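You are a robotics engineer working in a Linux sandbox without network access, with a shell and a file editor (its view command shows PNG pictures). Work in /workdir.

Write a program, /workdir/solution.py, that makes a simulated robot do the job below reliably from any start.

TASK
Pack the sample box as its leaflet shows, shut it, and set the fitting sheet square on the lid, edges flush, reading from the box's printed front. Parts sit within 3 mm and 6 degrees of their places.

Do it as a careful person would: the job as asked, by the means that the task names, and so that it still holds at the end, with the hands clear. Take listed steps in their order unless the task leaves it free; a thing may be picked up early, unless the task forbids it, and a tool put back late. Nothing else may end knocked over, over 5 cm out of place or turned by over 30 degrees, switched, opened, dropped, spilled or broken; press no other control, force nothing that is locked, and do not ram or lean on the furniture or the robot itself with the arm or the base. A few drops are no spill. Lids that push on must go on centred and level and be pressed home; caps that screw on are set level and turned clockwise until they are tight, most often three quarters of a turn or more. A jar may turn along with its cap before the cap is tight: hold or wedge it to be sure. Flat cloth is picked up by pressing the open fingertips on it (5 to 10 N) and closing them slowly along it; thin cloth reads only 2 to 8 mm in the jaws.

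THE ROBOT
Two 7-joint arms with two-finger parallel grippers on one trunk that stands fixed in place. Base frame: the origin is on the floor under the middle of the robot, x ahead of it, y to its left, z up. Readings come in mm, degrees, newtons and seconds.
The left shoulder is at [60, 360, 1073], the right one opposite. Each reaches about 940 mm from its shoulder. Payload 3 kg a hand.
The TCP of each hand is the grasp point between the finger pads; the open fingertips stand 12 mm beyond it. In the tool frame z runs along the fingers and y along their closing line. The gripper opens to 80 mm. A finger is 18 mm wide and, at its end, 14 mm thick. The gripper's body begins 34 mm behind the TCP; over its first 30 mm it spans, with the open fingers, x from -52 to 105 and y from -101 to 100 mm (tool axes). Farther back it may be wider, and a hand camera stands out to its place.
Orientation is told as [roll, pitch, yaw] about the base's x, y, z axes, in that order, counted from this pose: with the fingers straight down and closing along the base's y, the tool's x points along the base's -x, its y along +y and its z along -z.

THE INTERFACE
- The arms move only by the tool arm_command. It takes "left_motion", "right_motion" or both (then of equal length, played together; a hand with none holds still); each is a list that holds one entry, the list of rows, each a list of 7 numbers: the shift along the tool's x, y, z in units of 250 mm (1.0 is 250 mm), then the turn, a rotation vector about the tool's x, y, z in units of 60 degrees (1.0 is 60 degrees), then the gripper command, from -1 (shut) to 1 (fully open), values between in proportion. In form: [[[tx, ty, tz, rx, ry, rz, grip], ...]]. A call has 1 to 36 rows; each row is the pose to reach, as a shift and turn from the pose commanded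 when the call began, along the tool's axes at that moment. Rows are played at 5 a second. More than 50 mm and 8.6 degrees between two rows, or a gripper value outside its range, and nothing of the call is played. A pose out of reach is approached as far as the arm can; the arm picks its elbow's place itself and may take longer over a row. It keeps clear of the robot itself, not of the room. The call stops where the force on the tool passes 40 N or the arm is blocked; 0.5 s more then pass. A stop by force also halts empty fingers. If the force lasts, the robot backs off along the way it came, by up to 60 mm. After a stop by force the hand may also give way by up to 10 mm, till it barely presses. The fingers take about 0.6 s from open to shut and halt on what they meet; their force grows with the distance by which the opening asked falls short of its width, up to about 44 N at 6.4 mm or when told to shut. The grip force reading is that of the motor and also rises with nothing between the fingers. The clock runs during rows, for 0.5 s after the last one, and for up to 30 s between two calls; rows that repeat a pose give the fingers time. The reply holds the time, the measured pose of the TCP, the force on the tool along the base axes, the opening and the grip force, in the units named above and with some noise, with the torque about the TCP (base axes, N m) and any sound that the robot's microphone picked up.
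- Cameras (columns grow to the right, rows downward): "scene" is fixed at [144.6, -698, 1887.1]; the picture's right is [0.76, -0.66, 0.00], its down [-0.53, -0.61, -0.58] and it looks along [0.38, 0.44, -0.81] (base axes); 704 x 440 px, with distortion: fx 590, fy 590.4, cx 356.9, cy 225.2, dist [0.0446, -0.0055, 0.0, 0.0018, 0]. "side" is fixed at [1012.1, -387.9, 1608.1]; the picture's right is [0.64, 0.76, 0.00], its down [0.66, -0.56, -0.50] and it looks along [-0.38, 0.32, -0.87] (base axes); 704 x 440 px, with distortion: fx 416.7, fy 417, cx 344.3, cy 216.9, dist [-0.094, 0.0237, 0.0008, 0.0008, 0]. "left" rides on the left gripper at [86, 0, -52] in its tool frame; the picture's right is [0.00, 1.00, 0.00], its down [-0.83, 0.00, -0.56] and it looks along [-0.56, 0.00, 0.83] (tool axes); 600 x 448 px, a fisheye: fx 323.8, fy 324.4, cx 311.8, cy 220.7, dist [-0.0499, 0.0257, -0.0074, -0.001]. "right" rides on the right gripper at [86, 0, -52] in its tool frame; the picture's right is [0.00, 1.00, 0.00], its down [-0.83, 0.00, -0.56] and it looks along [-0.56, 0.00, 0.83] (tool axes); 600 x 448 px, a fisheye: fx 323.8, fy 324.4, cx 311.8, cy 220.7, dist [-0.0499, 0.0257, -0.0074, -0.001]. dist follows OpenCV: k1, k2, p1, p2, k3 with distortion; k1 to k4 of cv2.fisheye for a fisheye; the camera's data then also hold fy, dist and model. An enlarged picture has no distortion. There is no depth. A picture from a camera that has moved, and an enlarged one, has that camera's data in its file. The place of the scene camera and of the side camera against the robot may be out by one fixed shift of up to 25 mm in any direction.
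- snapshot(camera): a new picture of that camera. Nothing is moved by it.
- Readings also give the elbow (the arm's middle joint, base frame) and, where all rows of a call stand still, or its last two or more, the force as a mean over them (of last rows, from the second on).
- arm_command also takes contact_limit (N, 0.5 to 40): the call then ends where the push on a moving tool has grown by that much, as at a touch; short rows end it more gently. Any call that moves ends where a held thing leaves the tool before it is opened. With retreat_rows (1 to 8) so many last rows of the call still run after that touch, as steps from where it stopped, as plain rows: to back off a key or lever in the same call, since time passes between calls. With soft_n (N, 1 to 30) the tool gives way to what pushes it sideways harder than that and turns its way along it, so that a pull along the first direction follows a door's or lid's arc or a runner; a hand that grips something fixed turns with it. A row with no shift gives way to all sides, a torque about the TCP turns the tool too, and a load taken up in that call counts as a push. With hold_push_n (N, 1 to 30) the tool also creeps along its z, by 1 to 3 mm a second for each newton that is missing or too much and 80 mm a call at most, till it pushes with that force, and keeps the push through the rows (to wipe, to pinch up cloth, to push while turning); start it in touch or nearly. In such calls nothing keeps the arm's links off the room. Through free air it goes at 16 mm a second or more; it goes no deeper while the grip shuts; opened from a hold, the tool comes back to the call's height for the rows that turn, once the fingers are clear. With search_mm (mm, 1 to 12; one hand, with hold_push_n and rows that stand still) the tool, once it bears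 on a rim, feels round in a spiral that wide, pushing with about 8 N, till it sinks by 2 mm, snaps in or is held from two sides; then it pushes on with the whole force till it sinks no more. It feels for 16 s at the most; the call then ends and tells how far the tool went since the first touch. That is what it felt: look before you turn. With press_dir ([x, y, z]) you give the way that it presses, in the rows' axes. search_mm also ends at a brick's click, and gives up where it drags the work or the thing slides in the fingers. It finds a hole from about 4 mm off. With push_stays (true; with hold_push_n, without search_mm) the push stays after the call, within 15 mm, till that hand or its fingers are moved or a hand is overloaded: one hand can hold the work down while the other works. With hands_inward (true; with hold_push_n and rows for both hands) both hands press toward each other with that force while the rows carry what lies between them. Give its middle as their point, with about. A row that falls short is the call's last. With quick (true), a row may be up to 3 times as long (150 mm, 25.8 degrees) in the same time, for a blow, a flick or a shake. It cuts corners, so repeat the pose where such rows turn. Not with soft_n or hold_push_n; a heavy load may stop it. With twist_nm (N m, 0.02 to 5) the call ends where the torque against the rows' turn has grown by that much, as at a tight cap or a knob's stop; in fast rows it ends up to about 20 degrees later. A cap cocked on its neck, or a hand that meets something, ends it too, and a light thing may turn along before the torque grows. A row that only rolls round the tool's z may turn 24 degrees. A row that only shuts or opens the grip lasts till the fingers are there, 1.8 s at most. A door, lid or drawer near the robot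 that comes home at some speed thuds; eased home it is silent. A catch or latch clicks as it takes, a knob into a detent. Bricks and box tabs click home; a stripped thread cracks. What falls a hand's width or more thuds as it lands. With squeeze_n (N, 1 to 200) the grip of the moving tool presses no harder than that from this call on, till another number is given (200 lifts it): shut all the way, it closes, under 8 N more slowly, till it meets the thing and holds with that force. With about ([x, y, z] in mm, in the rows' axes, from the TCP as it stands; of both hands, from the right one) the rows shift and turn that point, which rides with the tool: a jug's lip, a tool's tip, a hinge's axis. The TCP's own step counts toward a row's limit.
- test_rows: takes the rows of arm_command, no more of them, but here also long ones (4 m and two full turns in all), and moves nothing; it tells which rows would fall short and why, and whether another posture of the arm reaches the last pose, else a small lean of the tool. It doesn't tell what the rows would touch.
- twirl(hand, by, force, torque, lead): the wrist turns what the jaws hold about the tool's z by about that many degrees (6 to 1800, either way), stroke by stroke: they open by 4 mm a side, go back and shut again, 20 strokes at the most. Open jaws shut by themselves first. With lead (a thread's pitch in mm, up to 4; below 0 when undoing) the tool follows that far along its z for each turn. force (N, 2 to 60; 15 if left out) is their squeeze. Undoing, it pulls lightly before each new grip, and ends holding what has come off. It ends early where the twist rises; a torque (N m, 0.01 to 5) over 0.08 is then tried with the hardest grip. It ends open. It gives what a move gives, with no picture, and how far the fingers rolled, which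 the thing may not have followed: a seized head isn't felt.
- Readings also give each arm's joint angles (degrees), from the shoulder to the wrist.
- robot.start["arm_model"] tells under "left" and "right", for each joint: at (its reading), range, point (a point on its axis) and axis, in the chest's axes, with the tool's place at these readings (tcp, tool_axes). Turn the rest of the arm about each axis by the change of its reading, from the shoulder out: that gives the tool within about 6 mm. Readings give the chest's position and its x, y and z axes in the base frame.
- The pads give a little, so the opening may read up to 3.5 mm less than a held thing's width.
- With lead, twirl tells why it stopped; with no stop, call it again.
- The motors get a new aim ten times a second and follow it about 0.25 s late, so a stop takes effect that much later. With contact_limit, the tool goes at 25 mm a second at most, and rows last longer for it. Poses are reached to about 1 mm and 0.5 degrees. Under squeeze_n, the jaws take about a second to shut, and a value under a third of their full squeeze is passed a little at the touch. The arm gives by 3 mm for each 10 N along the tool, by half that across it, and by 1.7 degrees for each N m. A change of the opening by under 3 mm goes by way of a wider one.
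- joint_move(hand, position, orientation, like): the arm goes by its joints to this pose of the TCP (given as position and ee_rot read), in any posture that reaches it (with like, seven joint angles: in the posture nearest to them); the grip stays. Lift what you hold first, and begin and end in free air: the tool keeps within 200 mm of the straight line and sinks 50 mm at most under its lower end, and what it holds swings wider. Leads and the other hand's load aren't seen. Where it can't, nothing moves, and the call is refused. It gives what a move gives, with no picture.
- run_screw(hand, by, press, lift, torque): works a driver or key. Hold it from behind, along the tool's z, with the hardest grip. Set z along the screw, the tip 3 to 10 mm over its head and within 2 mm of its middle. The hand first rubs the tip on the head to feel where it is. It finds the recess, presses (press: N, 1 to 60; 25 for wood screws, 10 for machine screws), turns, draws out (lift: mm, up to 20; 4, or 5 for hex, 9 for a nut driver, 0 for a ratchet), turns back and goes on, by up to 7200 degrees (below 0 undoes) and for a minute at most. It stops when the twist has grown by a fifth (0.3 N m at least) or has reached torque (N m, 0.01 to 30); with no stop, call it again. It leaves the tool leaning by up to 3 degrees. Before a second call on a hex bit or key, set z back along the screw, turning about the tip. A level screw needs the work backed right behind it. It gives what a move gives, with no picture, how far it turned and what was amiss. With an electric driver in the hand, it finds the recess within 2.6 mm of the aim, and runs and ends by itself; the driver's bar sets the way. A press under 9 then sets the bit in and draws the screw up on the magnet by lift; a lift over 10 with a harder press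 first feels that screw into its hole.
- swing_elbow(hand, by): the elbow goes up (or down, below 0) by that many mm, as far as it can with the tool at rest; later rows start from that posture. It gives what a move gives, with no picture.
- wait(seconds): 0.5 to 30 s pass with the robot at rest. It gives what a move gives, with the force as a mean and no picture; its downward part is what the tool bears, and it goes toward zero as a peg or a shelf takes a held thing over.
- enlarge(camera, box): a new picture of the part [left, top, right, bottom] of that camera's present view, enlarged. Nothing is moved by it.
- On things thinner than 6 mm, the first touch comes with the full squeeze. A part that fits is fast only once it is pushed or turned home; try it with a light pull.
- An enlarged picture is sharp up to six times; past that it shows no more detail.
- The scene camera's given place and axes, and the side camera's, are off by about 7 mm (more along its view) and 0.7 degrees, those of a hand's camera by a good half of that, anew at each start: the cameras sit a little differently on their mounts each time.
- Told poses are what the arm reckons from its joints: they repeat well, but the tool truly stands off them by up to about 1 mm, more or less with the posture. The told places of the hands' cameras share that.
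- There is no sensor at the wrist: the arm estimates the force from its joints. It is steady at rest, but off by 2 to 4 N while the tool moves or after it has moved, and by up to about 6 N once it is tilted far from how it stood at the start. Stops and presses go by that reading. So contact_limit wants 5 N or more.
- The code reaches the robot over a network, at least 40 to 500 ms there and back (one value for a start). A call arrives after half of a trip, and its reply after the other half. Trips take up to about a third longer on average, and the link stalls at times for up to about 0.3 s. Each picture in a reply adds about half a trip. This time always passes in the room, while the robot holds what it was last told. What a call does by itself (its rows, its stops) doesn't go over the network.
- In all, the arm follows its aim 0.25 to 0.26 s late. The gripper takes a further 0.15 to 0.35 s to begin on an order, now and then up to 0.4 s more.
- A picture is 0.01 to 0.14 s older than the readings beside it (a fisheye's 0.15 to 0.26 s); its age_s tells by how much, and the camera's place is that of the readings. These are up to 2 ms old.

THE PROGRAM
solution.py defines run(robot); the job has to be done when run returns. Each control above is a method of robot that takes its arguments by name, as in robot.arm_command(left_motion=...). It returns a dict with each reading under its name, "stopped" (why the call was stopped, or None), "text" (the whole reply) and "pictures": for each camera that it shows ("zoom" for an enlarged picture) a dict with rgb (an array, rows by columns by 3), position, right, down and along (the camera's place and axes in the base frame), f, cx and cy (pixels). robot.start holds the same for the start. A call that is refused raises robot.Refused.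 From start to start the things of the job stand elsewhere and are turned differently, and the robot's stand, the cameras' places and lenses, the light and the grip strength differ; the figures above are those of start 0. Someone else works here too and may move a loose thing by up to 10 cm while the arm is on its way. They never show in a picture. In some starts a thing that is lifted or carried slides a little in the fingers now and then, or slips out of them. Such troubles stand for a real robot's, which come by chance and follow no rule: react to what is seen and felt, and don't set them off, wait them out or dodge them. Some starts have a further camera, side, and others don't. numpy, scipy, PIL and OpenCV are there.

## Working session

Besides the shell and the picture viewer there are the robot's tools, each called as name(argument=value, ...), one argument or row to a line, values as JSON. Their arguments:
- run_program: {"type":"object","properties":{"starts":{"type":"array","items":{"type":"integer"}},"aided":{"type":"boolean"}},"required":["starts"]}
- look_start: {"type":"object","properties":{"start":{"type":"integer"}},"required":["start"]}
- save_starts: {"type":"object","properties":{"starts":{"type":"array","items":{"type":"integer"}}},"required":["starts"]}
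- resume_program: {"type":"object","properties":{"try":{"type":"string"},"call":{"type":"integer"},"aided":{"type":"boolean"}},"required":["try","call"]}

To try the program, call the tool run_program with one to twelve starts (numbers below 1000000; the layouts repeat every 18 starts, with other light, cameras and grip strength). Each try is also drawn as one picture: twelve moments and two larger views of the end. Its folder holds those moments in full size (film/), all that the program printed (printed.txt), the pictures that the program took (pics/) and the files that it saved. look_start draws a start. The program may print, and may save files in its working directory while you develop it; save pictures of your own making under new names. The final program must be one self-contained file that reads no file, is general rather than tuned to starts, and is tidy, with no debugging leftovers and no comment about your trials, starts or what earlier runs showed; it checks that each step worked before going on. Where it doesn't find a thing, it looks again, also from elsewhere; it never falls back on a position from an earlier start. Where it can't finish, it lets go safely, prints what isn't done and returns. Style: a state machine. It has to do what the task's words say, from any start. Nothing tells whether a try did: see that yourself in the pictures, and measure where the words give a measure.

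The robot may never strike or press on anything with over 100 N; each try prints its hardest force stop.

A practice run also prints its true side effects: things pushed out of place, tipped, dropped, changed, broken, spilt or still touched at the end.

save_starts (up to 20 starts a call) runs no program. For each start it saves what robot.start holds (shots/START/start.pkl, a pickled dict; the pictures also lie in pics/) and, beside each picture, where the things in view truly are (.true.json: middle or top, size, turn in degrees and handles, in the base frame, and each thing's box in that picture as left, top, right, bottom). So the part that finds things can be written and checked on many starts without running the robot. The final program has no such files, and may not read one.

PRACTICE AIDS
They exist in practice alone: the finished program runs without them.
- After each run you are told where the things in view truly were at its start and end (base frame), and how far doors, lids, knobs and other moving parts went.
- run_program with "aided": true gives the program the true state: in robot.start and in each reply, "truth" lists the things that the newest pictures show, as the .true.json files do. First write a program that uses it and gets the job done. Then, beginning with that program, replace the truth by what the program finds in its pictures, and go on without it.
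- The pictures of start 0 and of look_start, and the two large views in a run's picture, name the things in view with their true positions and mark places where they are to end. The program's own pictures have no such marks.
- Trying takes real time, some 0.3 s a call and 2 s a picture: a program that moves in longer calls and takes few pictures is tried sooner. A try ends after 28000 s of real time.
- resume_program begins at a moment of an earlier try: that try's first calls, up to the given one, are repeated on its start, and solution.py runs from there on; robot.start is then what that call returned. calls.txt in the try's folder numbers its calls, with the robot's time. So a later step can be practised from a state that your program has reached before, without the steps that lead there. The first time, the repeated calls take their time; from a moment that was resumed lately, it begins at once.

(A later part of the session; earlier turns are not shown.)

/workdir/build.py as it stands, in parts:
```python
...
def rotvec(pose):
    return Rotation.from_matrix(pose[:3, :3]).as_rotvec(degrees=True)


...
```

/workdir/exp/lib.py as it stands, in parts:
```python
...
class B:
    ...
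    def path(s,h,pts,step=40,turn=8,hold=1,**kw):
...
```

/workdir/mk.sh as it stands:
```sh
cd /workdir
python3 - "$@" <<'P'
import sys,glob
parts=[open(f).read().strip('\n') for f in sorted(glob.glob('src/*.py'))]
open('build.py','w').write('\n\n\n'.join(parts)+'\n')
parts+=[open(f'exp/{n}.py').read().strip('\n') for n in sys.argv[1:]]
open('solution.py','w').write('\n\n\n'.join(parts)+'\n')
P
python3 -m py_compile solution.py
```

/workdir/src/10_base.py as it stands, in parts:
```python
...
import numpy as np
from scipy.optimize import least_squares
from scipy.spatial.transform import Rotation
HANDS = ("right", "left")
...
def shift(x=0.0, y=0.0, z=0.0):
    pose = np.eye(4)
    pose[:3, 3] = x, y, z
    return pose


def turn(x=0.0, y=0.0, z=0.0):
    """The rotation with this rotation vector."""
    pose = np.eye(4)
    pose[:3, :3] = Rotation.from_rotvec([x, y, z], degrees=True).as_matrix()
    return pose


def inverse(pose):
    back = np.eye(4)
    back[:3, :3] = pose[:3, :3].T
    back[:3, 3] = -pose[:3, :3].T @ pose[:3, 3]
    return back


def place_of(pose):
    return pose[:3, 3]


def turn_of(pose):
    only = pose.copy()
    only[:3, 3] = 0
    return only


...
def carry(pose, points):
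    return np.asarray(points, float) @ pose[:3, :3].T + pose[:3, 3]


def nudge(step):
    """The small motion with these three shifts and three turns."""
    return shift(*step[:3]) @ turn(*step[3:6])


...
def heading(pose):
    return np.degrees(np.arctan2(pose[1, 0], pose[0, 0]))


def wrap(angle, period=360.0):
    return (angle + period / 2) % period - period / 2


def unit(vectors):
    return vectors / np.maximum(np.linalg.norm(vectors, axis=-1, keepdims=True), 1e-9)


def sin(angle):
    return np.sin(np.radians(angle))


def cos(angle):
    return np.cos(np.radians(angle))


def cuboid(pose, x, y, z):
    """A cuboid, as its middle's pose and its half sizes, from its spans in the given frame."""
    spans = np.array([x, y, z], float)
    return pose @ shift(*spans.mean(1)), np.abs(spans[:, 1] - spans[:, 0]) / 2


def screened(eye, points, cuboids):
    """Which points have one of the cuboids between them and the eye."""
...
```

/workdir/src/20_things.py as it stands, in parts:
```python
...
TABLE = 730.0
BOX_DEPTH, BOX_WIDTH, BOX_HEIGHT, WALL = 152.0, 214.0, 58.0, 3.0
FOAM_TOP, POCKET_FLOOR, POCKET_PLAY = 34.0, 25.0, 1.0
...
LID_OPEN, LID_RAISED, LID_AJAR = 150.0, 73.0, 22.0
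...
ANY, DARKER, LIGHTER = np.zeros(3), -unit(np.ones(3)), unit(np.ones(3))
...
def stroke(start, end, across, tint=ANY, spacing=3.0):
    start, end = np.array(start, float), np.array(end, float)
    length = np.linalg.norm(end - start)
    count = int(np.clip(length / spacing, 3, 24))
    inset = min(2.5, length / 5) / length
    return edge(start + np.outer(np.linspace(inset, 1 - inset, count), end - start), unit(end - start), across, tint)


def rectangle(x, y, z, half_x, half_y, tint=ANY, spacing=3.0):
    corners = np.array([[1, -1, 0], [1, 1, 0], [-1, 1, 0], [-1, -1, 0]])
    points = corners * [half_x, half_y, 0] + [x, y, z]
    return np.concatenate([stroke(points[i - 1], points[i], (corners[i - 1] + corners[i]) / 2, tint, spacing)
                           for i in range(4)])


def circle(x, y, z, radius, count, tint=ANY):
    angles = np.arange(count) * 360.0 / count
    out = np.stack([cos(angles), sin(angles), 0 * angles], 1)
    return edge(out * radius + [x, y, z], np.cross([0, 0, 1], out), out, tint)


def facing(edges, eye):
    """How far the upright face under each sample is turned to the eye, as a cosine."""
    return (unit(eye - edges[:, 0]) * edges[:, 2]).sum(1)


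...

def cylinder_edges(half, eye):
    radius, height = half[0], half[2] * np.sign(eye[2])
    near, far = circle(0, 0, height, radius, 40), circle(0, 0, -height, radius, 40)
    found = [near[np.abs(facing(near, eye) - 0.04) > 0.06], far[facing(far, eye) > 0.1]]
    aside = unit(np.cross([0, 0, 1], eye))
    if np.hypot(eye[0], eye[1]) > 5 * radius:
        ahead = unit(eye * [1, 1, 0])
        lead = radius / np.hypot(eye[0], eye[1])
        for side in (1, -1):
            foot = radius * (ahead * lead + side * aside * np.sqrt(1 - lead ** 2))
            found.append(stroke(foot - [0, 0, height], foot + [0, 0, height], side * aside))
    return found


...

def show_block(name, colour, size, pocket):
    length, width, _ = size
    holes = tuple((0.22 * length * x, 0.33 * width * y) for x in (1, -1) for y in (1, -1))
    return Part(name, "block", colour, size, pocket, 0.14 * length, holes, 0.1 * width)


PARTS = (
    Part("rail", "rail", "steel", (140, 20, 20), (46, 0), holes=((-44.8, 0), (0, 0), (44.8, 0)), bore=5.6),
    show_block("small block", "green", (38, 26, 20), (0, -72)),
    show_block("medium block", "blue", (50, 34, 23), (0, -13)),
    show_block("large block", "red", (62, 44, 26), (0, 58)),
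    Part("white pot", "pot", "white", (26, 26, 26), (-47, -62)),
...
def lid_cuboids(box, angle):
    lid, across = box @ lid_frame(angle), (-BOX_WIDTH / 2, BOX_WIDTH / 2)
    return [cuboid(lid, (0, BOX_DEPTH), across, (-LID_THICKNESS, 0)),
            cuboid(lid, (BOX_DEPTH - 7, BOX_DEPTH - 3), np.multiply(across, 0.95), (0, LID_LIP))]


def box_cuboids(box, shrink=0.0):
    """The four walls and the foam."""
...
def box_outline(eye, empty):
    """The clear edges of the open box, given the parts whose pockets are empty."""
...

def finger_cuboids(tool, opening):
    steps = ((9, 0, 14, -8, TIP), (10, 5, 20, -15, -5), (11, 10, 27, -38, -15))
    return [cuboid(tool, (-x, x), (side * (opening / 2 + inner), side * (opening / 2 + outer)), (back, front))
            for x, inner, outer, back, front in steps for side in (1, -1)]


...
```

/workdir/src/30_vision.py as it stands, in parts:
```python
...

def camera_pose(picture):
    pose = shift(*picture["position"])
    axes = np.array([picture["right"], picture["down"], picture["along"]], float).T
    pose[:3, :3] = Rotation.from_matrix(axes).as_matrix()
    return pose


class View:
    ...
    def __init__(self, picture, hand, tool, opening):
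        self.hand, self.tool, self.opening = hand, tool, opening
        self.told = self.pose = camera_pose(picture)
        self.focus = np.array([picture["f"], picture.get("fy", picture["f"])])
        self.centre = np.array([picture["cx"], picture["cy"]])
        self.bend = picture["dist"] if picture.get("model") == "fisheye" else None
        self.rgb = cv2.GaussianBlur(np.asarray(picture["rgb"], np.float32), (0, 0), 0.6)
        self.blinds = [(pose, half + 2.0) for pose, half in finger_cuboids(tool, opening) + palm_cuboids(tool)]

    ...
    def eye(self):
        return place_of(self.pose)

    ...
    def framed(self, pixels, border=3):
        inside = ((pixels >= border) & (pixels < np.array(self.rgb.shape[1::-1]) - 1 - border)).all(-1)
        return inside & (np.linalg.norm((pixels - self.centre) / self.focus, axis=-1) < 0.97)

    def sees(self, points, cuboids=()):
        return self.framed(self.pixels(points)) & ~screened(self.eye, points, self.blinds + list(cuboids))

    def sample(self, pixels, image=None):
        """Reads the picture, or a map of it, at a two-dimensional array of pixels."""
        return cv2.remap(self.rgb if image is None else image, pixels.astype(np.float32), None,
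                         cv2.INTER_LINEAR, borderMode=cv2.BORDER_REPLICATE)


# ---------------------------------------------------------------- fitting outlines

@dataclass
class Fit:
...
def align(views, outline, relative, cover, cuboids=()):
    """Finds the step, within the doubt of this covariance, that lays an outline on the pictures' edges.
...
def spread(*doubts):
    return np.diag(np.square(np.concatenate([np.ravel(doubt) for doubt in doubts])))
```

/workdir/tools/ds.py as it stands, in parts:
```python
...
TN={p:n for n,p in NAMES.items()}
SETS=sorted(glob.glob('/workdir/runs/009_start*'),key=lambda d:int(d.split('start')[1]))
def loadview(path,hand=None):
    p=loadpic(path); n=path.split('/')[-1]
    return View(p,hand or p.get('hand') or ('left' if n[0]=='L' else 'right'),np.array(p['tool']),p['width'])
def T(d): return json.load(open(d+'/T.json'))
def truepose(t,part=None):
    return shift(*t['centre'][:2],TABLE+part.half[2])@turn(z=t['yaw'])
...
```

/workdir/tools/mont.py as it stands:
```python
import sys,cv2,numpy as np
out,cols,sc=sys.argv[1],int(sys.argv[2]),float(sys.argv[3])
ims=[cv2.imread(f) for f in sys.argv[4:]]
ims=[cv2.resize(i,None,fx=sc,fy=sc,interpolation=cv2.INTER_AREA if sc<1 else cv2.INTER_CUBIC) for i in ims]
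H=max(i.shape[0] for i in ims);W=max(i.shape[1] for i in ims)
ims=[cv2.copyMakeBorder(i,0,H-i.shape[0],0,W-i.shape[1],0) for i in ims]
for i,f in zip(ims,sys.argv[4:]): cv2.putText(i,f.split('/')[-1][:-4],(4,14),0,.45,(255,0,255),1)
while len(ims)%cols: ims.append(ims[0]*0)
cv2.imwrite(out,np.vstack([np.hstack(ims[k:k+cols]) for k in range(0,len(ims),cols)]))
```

```bash
cd /workdir; python3 - <<'P'
s=open('src/20_things.py').read()
a=s.index('def cylinder_edges'); b=s.index('def show_block')
s=s[:a]+'''def pot_edges(half, eye):
    """A pot's lid and, below it, the body, which is a little narrower and bevelled at its foot."""
    lid, foot = circle(0, 0, half[2], half[0], 40), circle(0, 0, 3.0 - half[2], half[0] - 0.55, 24)
    return [lid, foot[facing(foot, eye) > 0.15]]


def rail_edges(half, eye):
    """The rail's flat top, the chamfers that lead up to it, and its foot."""
    x, y, z = half
    found = [rectangle(0, 0, z, x - 5.1, y)]
    for side in (1, -1):
        if side * eye[0] > 0:
            found.append(stroke((side * x, 2 - y, z - 2.5), (side * x, y - 2, z - 2.5), (side, 0, 0), spacing=2.0))
        if side * unit(eye)[1] > 0.25:
            found.append(stroke((5 - x, side * y, -z), (x - 5, side * y, -z), (0, side, 0), spacing=8.0))
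    return found


def patch(x, y, half_x, half_y):
    return (np.abs(x) <= half_x) & (np.abs(y) <= half_y)


@dataclass(frozen=True)
class Part:
    """A part to pack. Its frame lies in its middle, with x along it and z up."""
    name: str
    shape: str
    colour: str
    size: tuple
    pocket: tuple
    cap: float = 0.0
    holes: tuple = ()
    bore: float = 0.0

    @property
    def half(self):
        return np.array(self.size) / 2

    @property
    def round(self):
        return self.shape == "pot"

    def seat(self, above=0.0):
        """Its place in the box's frame."""
        return shift(*self.pocket, POCKET_FLOOR + self.half[2] + above) @ turn(z=90)

    def outline(self, eye):
        x, y, z = self.half
        found = {"pot": pot_edges, "rail": rail_edges}.get(self.shape, cuboid_edges)(self.half, eye)
        if eye[2] > z:
            found += [circle(*hole, z, self.bore / 2, 8, LIGHTER) for hole in self.holes]
            found += [stroke((end, -y, z), (end, y, z), (end, 0, 0)) for end in (self.cap - x, x - self.cap) if self.cap]
        return np.concatenate(found)

    def pattern(self, x, y):
        """For each of its colours, where that shows from above and where it must not."""
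        half_x, half_y, _ = self.half
        beyond = np.hypot(x, y) - half_x if self.round else np.maximum(np.abs(x) - half_x, np.abs(y) - half_y)
        body, around = beyond < -0.5, (beyond > 2) & (beyond < 9)
        if not self.cap:
            return {self.colour: (body, around)}
        middle = body & (np.abs(x) < half_x - self.cap)
        return {self.colour: (body & ~middle, middle | around), "steel": (middle, around)}


'''+s[b:]
s=s.replace('''def finger_cuboids''','''def box_pattern(x, y):
    pockets = np.any([patch(x - part.pocket[0], y - part.pocket[1], *part.half[1::-1]) for part in PARTS], 0)
    inside, whole = (patch(x, y, BOX_DEPTH / 2 + more, BOX_WIDTH / 2 + more) for more in (-WALL, 15))
    return {"black": (inside & ~pockets, pockets | whole & ~inside)}


def finger_cuboids''')
open('src/20_things.py','w').write(s)

s=open('src/30_vision.py').read()
s=s.replace('''def camera_pose''','''BENCH_COLOUR = np.array([170.0, 152.0, 128.0])
COLOURS = {  # hue, saturation and brightness in a picture that is balanced on the bench's colour
    "red": ((-12, 13), (0.33, 1), (70, 999)),
    "orange": ((15, 37), (0.38, 1), (190, 999)),
    "yellow": ((40, 61), (0.45, 1), (140, 999)),
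    "green": ((85, 136), (0.2, 1), (70, 999)),
    "teal": ((138, 178), (0.13, 1), (40, 170)),
    "blue": ((212, 236), (0.3, 1), (70, 999)),
    "white": ((-30, 330), (0, 0.15), (200, 999)),
    "steel": ((-30, 330), (0, 0.14), (90, 999)),
    "black": ((-30, 330), (0, 0.45), (0, 85)),
    "bench": ((24, 46), (0.16, 0.35), (95, 235)),
    "dull": ((-30, 330), (0, 0.35), (75, 200)),
}


def camera_pose''')
s=s.replace('''        self.blinds = [''','''        self.hsv = None
        self.blinds = [''')
s=s.replace('''

# ---------------------------------------------------------------- fitting outlines''','''
    def balance(self, bench):
        """Takes the light and the camera's cast out, given how the bench looks."""
        self.hsv = cv2.cvtColor((self.rgb * BENCH_COLOUR / bench).astype(np.float32), cv2.COLOR_RGB2HSV)
        self.hsv[..., 0] = (self.hsv[..., 0] + 30) % 360 - 30

    def shows(self, colour):
        low, high = np.array(COLOURS[colour]).T
        return ((self.hsv >= low) & (self.hsv <= high)).all(-1).astype(np.float32)

    def bare(self):
        """The wide, even, dull stretches of the picture: bench tops and floor."""
        smooth = cv2.GaussianBlur(self.rgb, (0, 0), 1.0)
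        spread_near = cv2.morphologyEx(smooth, cv2.MORPH_GRADIENT, np.ones((3, 3))).max(-1)
        even = (self.shows("dull") + self.shows("bench") > 0) & (spread_near < 0.12 * smooth.max(-1))
        even = cv2.morphologyEx(even.astype(np.uint8), cv2.MORPH_OPEN, np.ones((5, 5)))
        _, labels, stats, _ = cv2.connectedComponentsWithStats(even, connectivity=4)
        return cv2.dilate(even * (stats[labels, cv2.CC_STAT_AREA] > 2500), np.ones((3, 3)))


def plane(frame, x_span, y_span, z, cell):
    x, y = np.meshgrid(np.arange(*x_span, cell), np.arange(*y_span, cell), indexing="ij")
    return carry(frame, np.stack([x, y, np.full_like(x, z)], -1))


def search(views, pattern, radius, frame, spans, z, yaws, cuboids=(), cell=2.5, count=4):
    """The best places and yaws of a colour pattern in a level plane, as (score, pose), best first."""
    points = plane(frame, *spans, z, cell)
    steps = np.arange(-(radius // cell), radius // cell + 1) * cell
    x, y = np.meshgrid(steps, steps, indexing="ij")
    seen = [view.sees(points, cuboids) for view in views]
    pixels = [view.pixels(points) for view in views]
    maps = {colour: (sum(view.sample(at, view.shows(colour)) * clear for view, at, clear in zip(views, pixels, seen))
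                     / np.maximum(sum(seen), 1)).astype(np.float32) for colour in pattern(x, y)}
    scores = []
    for yaw in yaws:
        turned = pattern(x * cos(yaw) + y * sin(yaw), y * cos(yaw) - x * sin(yaw))
        scores.append(np.mean([cv2.filter2D(maps[colour], -1, (wanted / wanted.sum() - banned / banned.sum()),
                                            borderType=cv2.BORDER_CONSTANT)
                               for colour, (wanted, banned) in turned.items()], 0))
    best, best_yaw = np.max(scores, 0), np.asarray(yaws)[np.argmax(scores, 0)]
    found = []
    for _ in range(count):
        at = np.unravel_index(best.argmax(), best.shape)
        found.append((best[at], shift(*points[at]) @ turn_of(frame) @ turn(z=best_yaw[at])))
        best[np.linalg.norm(points - points[at], axis=-1) < 15] = -1
    return found


# ---------------------------------------------------------------- fitting outlines''')
open('src/30_vision.py','w').write(s)
P
cat > src/40_scene.py <<'E'
# ---------------------------------------------------------------- what is known of the scene

WORK_ZONE = ((-240.0, 420.0), (-500.0, 420.0))
MAP_ZONE, MAP_CELL, MAP_HEIGHTS = ((-260.0, 520.0), (-600.0, 560.0)), 6.0, np.arange(42.0, 330.0, 6.0)
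CORNERS = np.array([[x, y, z] for x in (-1, 1) for y in (-1, 1) for z in (-1, 1)], float)


def level_step(pose, step):
    """The pose shifted along the base's axes and yawed."""
    return shift(*step[:3]) @ shift(*place_of(pose)) @ turn(z=step[3]) @ turn_of(pose)


class Ground:
    """A map of the bench and of the most that unknown things can rise above it.

    A place is free where some camera has looked through it at bare ground.
    """

    def __init__(self, box):
        self.frame = box
        self.points = plane(box, *MAP_ZONE, 0.0, MAP_CELL)
        self.heights = np.full(self.points.shape[:2], MAP_HEIGHTS[-1])
        self.bench = np.zeros(self.heights.shape, bool)
        local = carry(inverse(box), self.points)
        self.heights[patch(local[..., 0] - 70, local[..., 1], 155, BOX_WIDTH / 2 + 15)] = 0
        self.distances = None

    def carve(self, view, low_things):
        bare = view.bare()
        for pose, half in low_things:
            corners = view.pixels(carry(pose, CORNERS * (half + 4)))
            cv2.fillConvexPoly(bare, cv2.convexHull(corners.astype(np.int32)), 1)
        for height in MAP_HEIGHTS:
            doubted = np.flatnonzero(self.heights > height)
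            points = self.points.reshape(-1, 3)[doubted] + [0, 0, height]
            pixels = view.pixels(points)
            hit = view.framed(pixels)
            hit[hit] = bare[tuple(pixels[hit, ::-1].astype(int).T)] > 0
            hit[hit] = ~screened(view.eye, points[hit], view.blinds)
            self.heights.flat[doubted[hit]] = height if height > MAP_HEIGHTS[0] else 0
        self.bench |= view.sees(self.points) & (view.sample(view.pixels(self.points), view.shows("bench") * bare) > 0.5)
        self.distances = None

    def cells(self, points):
        local = (carry(inverse(self.frame), points) - [MAP_ZONE[0][0], MAP_ZONE[1][0], 0]) / MAP_CELL
        top = np.array([*self.heights.shape, MAP_HEIGHTS[-1] / MAP_CELL + 10]) - 1
        return tuple(np.moveaxis(np.clip(np.rint(local), 0, top).astype(int), -1, 0))

    def distance(self, points):
        if self.distances is None:
            levels = np.arange(MAP_HEIGHTS[-1] / MAP_CELL + 10) * MAP_CELL
            heights = ndimage.grey_opening(self.heights, 2)
            self.distances = ndimage.distance_transform_edt(levels >= heights[..., None], MAP_CELL) - MAP_CELL / 2
        return self.distances[self.cells(points)]

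    def on_bench(self, points):
        return self.bench[self.cells(points)[:2]].all()


class Scene:
    """The things of the job, as the hands' cameras have seen them.

    The box and the errors of both cameras' mounts are estimated together, from every picture
    that shows the box.
    """

    def __init__(self):
        self.state = np.zeros(16)
        self.cover = spread([3.5] * 3, [0.5] * 3, [3.5] * 3, [0.5] * 3, [6, 6, 0.5, 3])
        self.bench = {}
        self.ground = None
        self.lid = LID_OPEN
        self.loose, self.packed = {}, {}
        self.sheet = None

    @property
    def box(self):
        return shift(*self.state[12:15]) @ turn(z=self.state[15])

    def part_cuboids(self, but=None):
        poses = {**self.loose, **{part: self.box @ pose for part, pose in self.packed.items()}}
        return [(pose, part.half) for part, pose in poses.items() if part is not but]

    def screens(self, but=None):
        """What may hide a part from a camera."""
        return box_cuboids(self.box, 0.7)[1:] + lid_cuboids(self.box, self.lid) + self.part_cuboids(but)

    def take_in(self, view, held=()):
        """Places a new picture and balances its colours; tells whether the box is where it was."""
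        mount = slice(6 * HANDS.index(view.hand), 6 * HANDS.index(view.hand) + 6)
        view.pose = view.told @ nudge(self.state[mount])
        view.blinds += list(held)
        view.balance(self.bench.get(view.hand, np.median(view.rgb, (0, 1))))
        if self.ground is None:
            return False
        there = self.follow_box(view, mount, 0.15) or self.follow_box(view, mount, 4.0)
        points = plane(self.box, (-100, 250), (-300, 170), 0.0, 8.0)
        points = points[view.sees(points, box_cuboids(self.box, -8) + self.screens())]
        if there and len(points) > 300:
            self.bench[view.hand] = np.median(view.sample(view.pixels(points)[None])[0], 0)
            view.balance(self.bench[view.hand])
        return there

    def follow_box(self, view, mount, drift):
        """Lays the box's edges on the picture; the box may have crept by about this much."""
        def camera(step):
            return view.told @ nudge((self.state + step[:16])[mount]) @ nudge(step[16:])

        def relative(_, step):
            state = self.state + step[:16]
            return inverse(camera(step)) @ shift(*state[12:15]) @ turn(z=state[15])

        cover = block_diag(self.cover + spread([0] * 12, drift, drift, 0, drift / 2), spread([0.4] * 3, [0.06] * 3))
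        empty = [part for part in PARTS if part not in self.packed]
        fit = align([view], lambda eye: box_outline(eye, empty), relative, cover, self.screens())
        if fit.matched < 50 or fit.share < 0.7:
            return False
        view.pose = camera(fit.step)
        self.state, self.cover = self.state + fit.step[:16], fit.cover[:16, :16]
        return True

    def find_box(self, view):
        before = self.state, self.cover
        mount = slice(6 * HANDS.index(view.hand), 6 * HANDS.index(view.hand) + 6)
        for score, pose in search([view], box_pattern, 160, shift(z=TABLE), ((350, 950), (-400, 400)), FOAM_TOP,
                                  range(-60, 61, 4), cell=4.0):
            self.state = np.r_[self.state[:12], pose[:2, 3], TABLE, heading(pose)]
            self.cover = block_diag(self.cover[:12, :12], spread([6, 6, 0.5, 3]))
            if score > 0.3 and self.follow_box(view, mount, 0.15):
                self.ground = self.ground or Ground(self.box)
                return True
            self.state, self.cover = before
        return False

    def fit_part(self, part, pose, views, doubt=2.5):
        """The part's pose on the bench near this one, or None where the pictures do not bear it out."""
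        screens = self.screens(part)
        fit = align(views, part.outline, lambda view, step: inverse(view.pose) @ level_step(pose, step),
                    spread(doubt, doubt, 0.4, 0.01 if part.round else 60 * doubt / part.size[0] + 1), screens)
        pose = level_step(pose, fit.step)
        if fit.matched > 20 and fit.share > 0.55 and self.colour_share(part, pose, views, screens) > 0.4:
            return pose
        return None

    @staticmethod
    def colour_share(part, pose, views, screens):
        """How much of the part's top shows its colour, in the view where most of it does."""
        top = plane(np.eye(4), (-part.half[0], part.half[0]), (-part.half[1], part.half[1]), part.half[2], 1.5)
        points = carry(pose, top[part.pattern(top[..., 0], top[..., 1])[part.colour][0]])
        shares = [0.0]
        for view in views:
            seen = points[view.sees(points, screens)]
            if len(seen) > 0.25 * len(points):
                shares.append(view.sample(view.pixels(seen)[None], view.shows(part.colour)).mean())
        return max(shares)

    def find_part(self, part, views):
        yaws = [0] if part.round else np.arange(0, 180, 300 / part.size[0] + 2)
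        screens = box_cuboids(self.box) + lid_cuboids(self.box, self.lid)
        for score, top in search(views, part.pattern, part.half[0] + 16, self.box, WORK_ZONE, part.size[2], yaws, screens):
            pose = self.fit_part(part, top @ shift(z=-part.half[2]), views) if score > 0.25 else None
            if pose is not None:
                self.loose[part] = pose
                return True
        return False
E
sed -i 's/^from scipy.optimize import least_squares/from scipy import ndimage\nfrom scipy.linalg import block_diag/' src/10_base.py; sh mk.sh
cat > /tmp/t6.py <<'E'
import sys; sys.path.insert(0,'/workdir/tools')
from ds import *
import pickle
ims=[];out={}
for d in SETS:
    Tt=T(d); sc=Scene(); views=[]; t0=time.time(); log=''
    for n in ['R0','R1','R2','R3','R4','R5','R6']:
        v=loadview(f'{d}/{n}'); ok=sc.take_in(v)
        if not ok and n=='R0': ok=sc.find_box(v) and sc.take_in(v)
        log+='+' if ok else '-'; views.append(v)
    t1=time.time()
    for p in PARTS:
        if sc.find_part(p,views):
            P=truepose(Tt[TN[p]],p); Q=sc.loose[p]; log+=f' {np.linalg.norm(P[:2,3]-Q[:2,3]):.1f}/{0 if p.round else wrap(heading(P)-heading(Q),180):.1f}'
        else: log+=f' [{p.name}]'
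    t2=time.time()
    for v in views: sc.ground.carve(v,[cuboid(sc.box,(-76,76),(-107,107),(0,58))]+sc.part_cuboids())
    sc.ground.distance(np.zeros(3))
    print(d[-2:],log,f'{t1-t0:.1f} {t2-t1:.1f} {time.time()-t2:.1f}s'); out[d]=sc
    g=sc.ground; im=cv2.applyColorMap(np.uint8(np.clip(g.heights,0,255)),cv2.COLORMAP_JET); im[(g.heights==0)&g.bench]=(120,150,170); im=cv2.resize(im,None,fx=3,fy=3,interpolation=0)
    for n,t in Tt.items():
        if 'size' in t:
            c=carry(inverse(g.frame)@shift(*t['centre'])@turn(z=t['yaw']),np.array([[1,1,0],[1,-1,0],[-1,-1,0],[-1,1,0]])*t['size']/2)
            cv2.polylines(im,[np.int32((c[:,1::-1]-[MAP_ZONE[1][0],MAP_ZONE[0][0]])/2+1)],True,(255,255,255))
    ims.append(im[::-1,::-1])
ims=ims[:9]; cv2.imwrite('/tmp/a.png',np.vstack([np.hstack(ims[k:k+3]) for k in(0,3,6)]))
E
rm -f /tmp/a.png; python3 /tmp/t6.py
```

```text
t1 +++++++ 1.0/-0.6 0.2/-0.9 1.0/0.2 0.8/0.3 1.2/0.0 0.4/-0.4 0.6/0.0 0.8 9.0 1.1s
t2 +++++++ 1.3/0.6 1.2/0.1 1.4/-0.1 0.9/0.4 1.3/0.0 1.2/-0.1 0.7/0.0 0.7 9.1 1.0s
t3 +++++++ 1.3/0.1 [small block] 1.1/-0.1 0.7/-0.2 0.6/0.0 0.8/-0.0 1.3/0.0 0.7 9.2 0.9s
t4 +++++-+ 0.5/-0.0 0.7/0.4 1.1/0.1 0.4/0.3 1.2/0.0 0.6/-0.4 0.9/0.0 0.7 8.5 1.0s
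t6 +++++-+ 1.0/0.5 1.0/-0.5 [medium block] 0.5/-0.1 0.4/0.0 1.2/0.9 0.9/0.0 0.7 8.8 0.9s
t7 +++++-+ 1.8/-0.1 1.1/0.1 0.6/-0.4 1.4/0.1 1.6/0.0 0.5/-0.9 1.4/0.0 0.7 8.6 1.0s
10 +++++-+ 0.6/-0.4 0.7/-0.2 0.4/-0.4 0.6/0.5 0.4/0.0 0.2/-0.4 0.3/0.0 0.7 8.6 0.9s
13 +++++-+ 0.8/0.3 1.1/-0.2 2.5/-0.8 1.8/-0.4 0.8/0.0 2.4/-0.2 1.1/0.0 0.7 8.6 0.9s
16 +++++++ 0.5/0.6 0.6/-0.0 0.3/-0.2 1.4/-0.1 0.5/0.0 0.9/0.1 0.2/0.0 0.7 8.9 0.9s
17 +++++++ [rail] 0.2/-0.5 0.7/-0.1 0.9/0.1 0.5/0.0 0.3/0.0 0.7/0.0 0.7 8.8 0.9s
```

View /tmp/a.png

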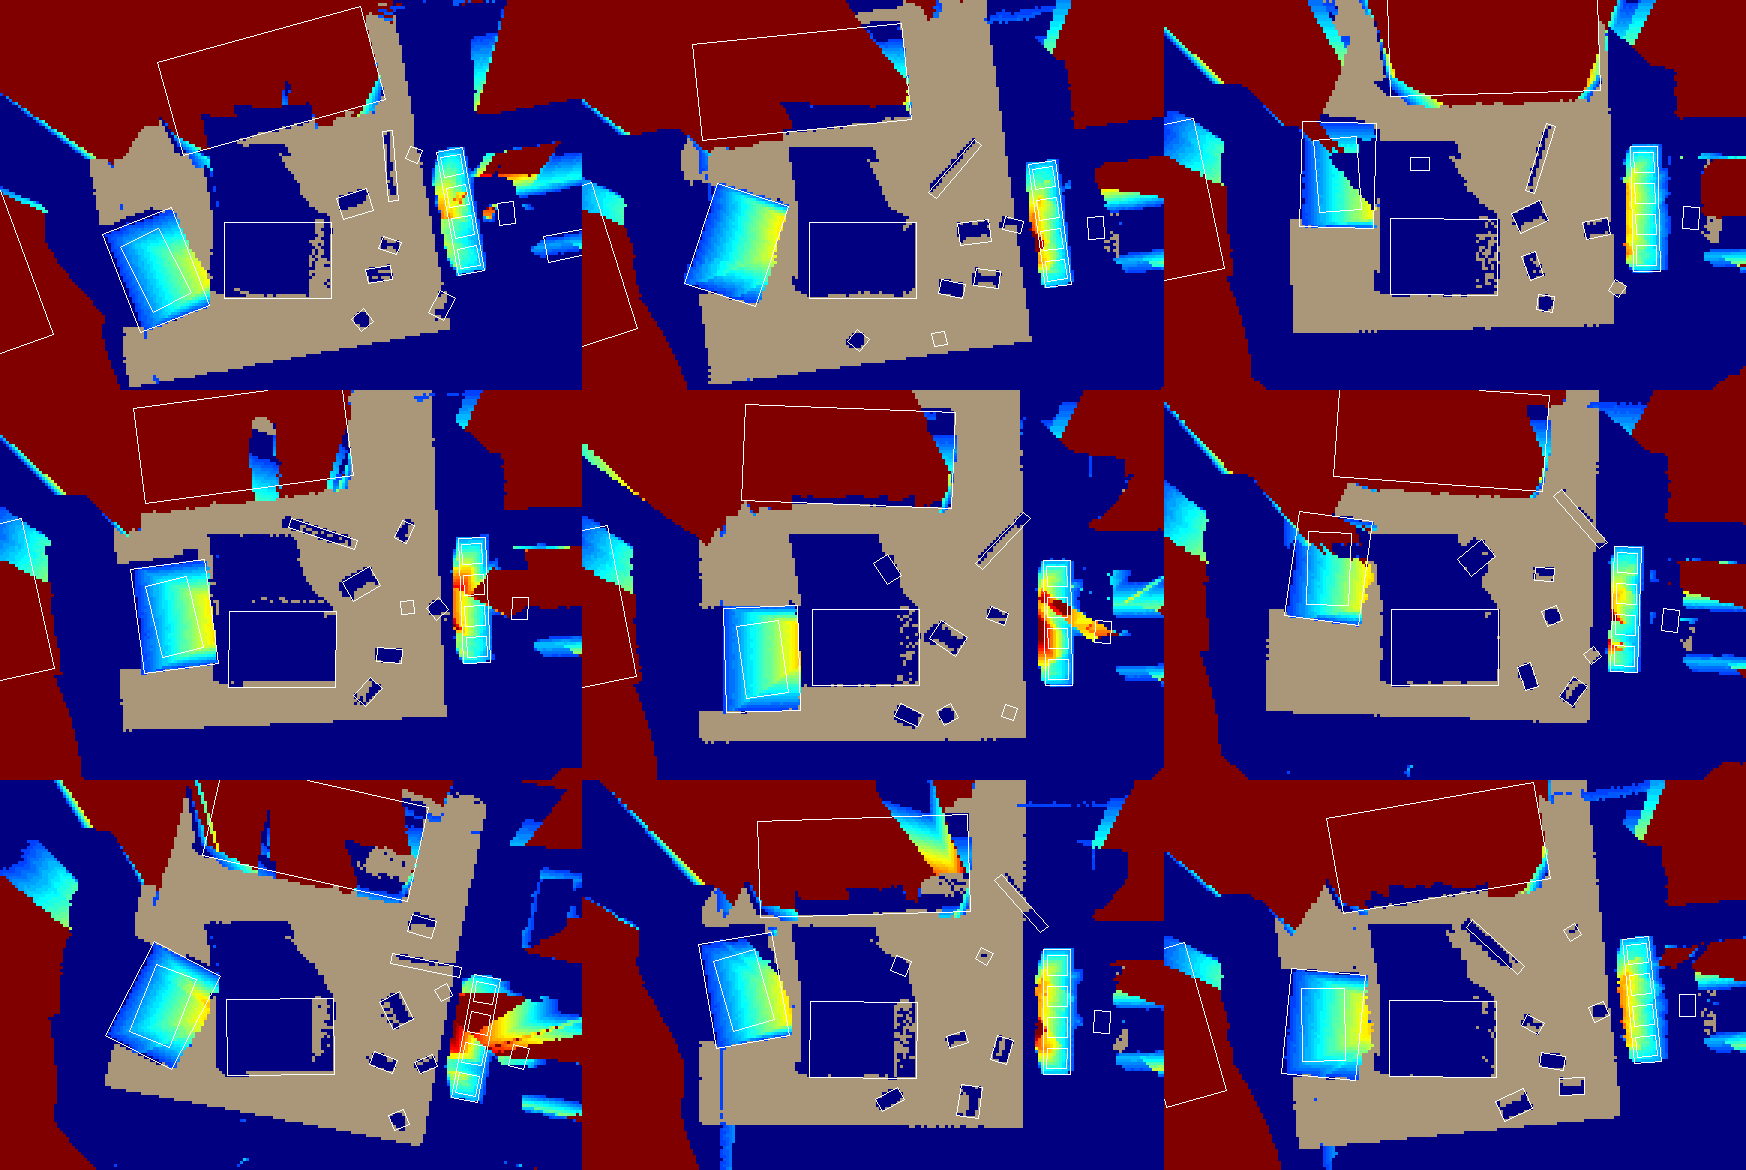

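```bash
cd /workdir
python3 - <<'P'
import sys; sys.path.insert(0,'/workdir/tools')
from ds import *
for d in SETS[:4]:
    M=[inverse(v.tool)@v.told for v in (loadview(f'{d}/R{i}') for i in range(7))]
    print(np.array([place_of(m) for m in M]).std(0).round(2),np.array([rotvec(inverse(M[0])@m) for m in M]).std(0).round(2))
P
ls runs/007_start0 runs/006_start0 | tr '\n' ' '; rm -f /tmp/a.png; python3 tools/mont.py /tmp/a.png 3 1 runs/007_start0/{w,t1}.png runs/009_start7/L2.png
```

```text
[0.16 0.21 0.2 ] [0.04 0.06 0.02]
[0.17 0.21 0.25] [0.1  0.11 0.04]
[0.24 0.31 0.17] [0.05 0.04 0.04]
[0.14 0.11 0.25] [0.03 0.04 0.03]
runs/006_start0: calls.txt film film.png l0.json l0.png pics printed.txt s1.json s1.png solution.py t0.json t0.png t1.json t1.png t2.json t2.png t3.json t3.png t4.json t4.png t5.json t5.png t6.json t6.png  runs/007_start0: calls.txt film film.png pics printed.txt solution.py t0.json t0.png t1.json t1.png u0.json u0.png u1.json u1.png u2.json u2.png u3.json u3.png v0.json v0.png v1.json v1.png v2.json v2.png w.json w.png 
```

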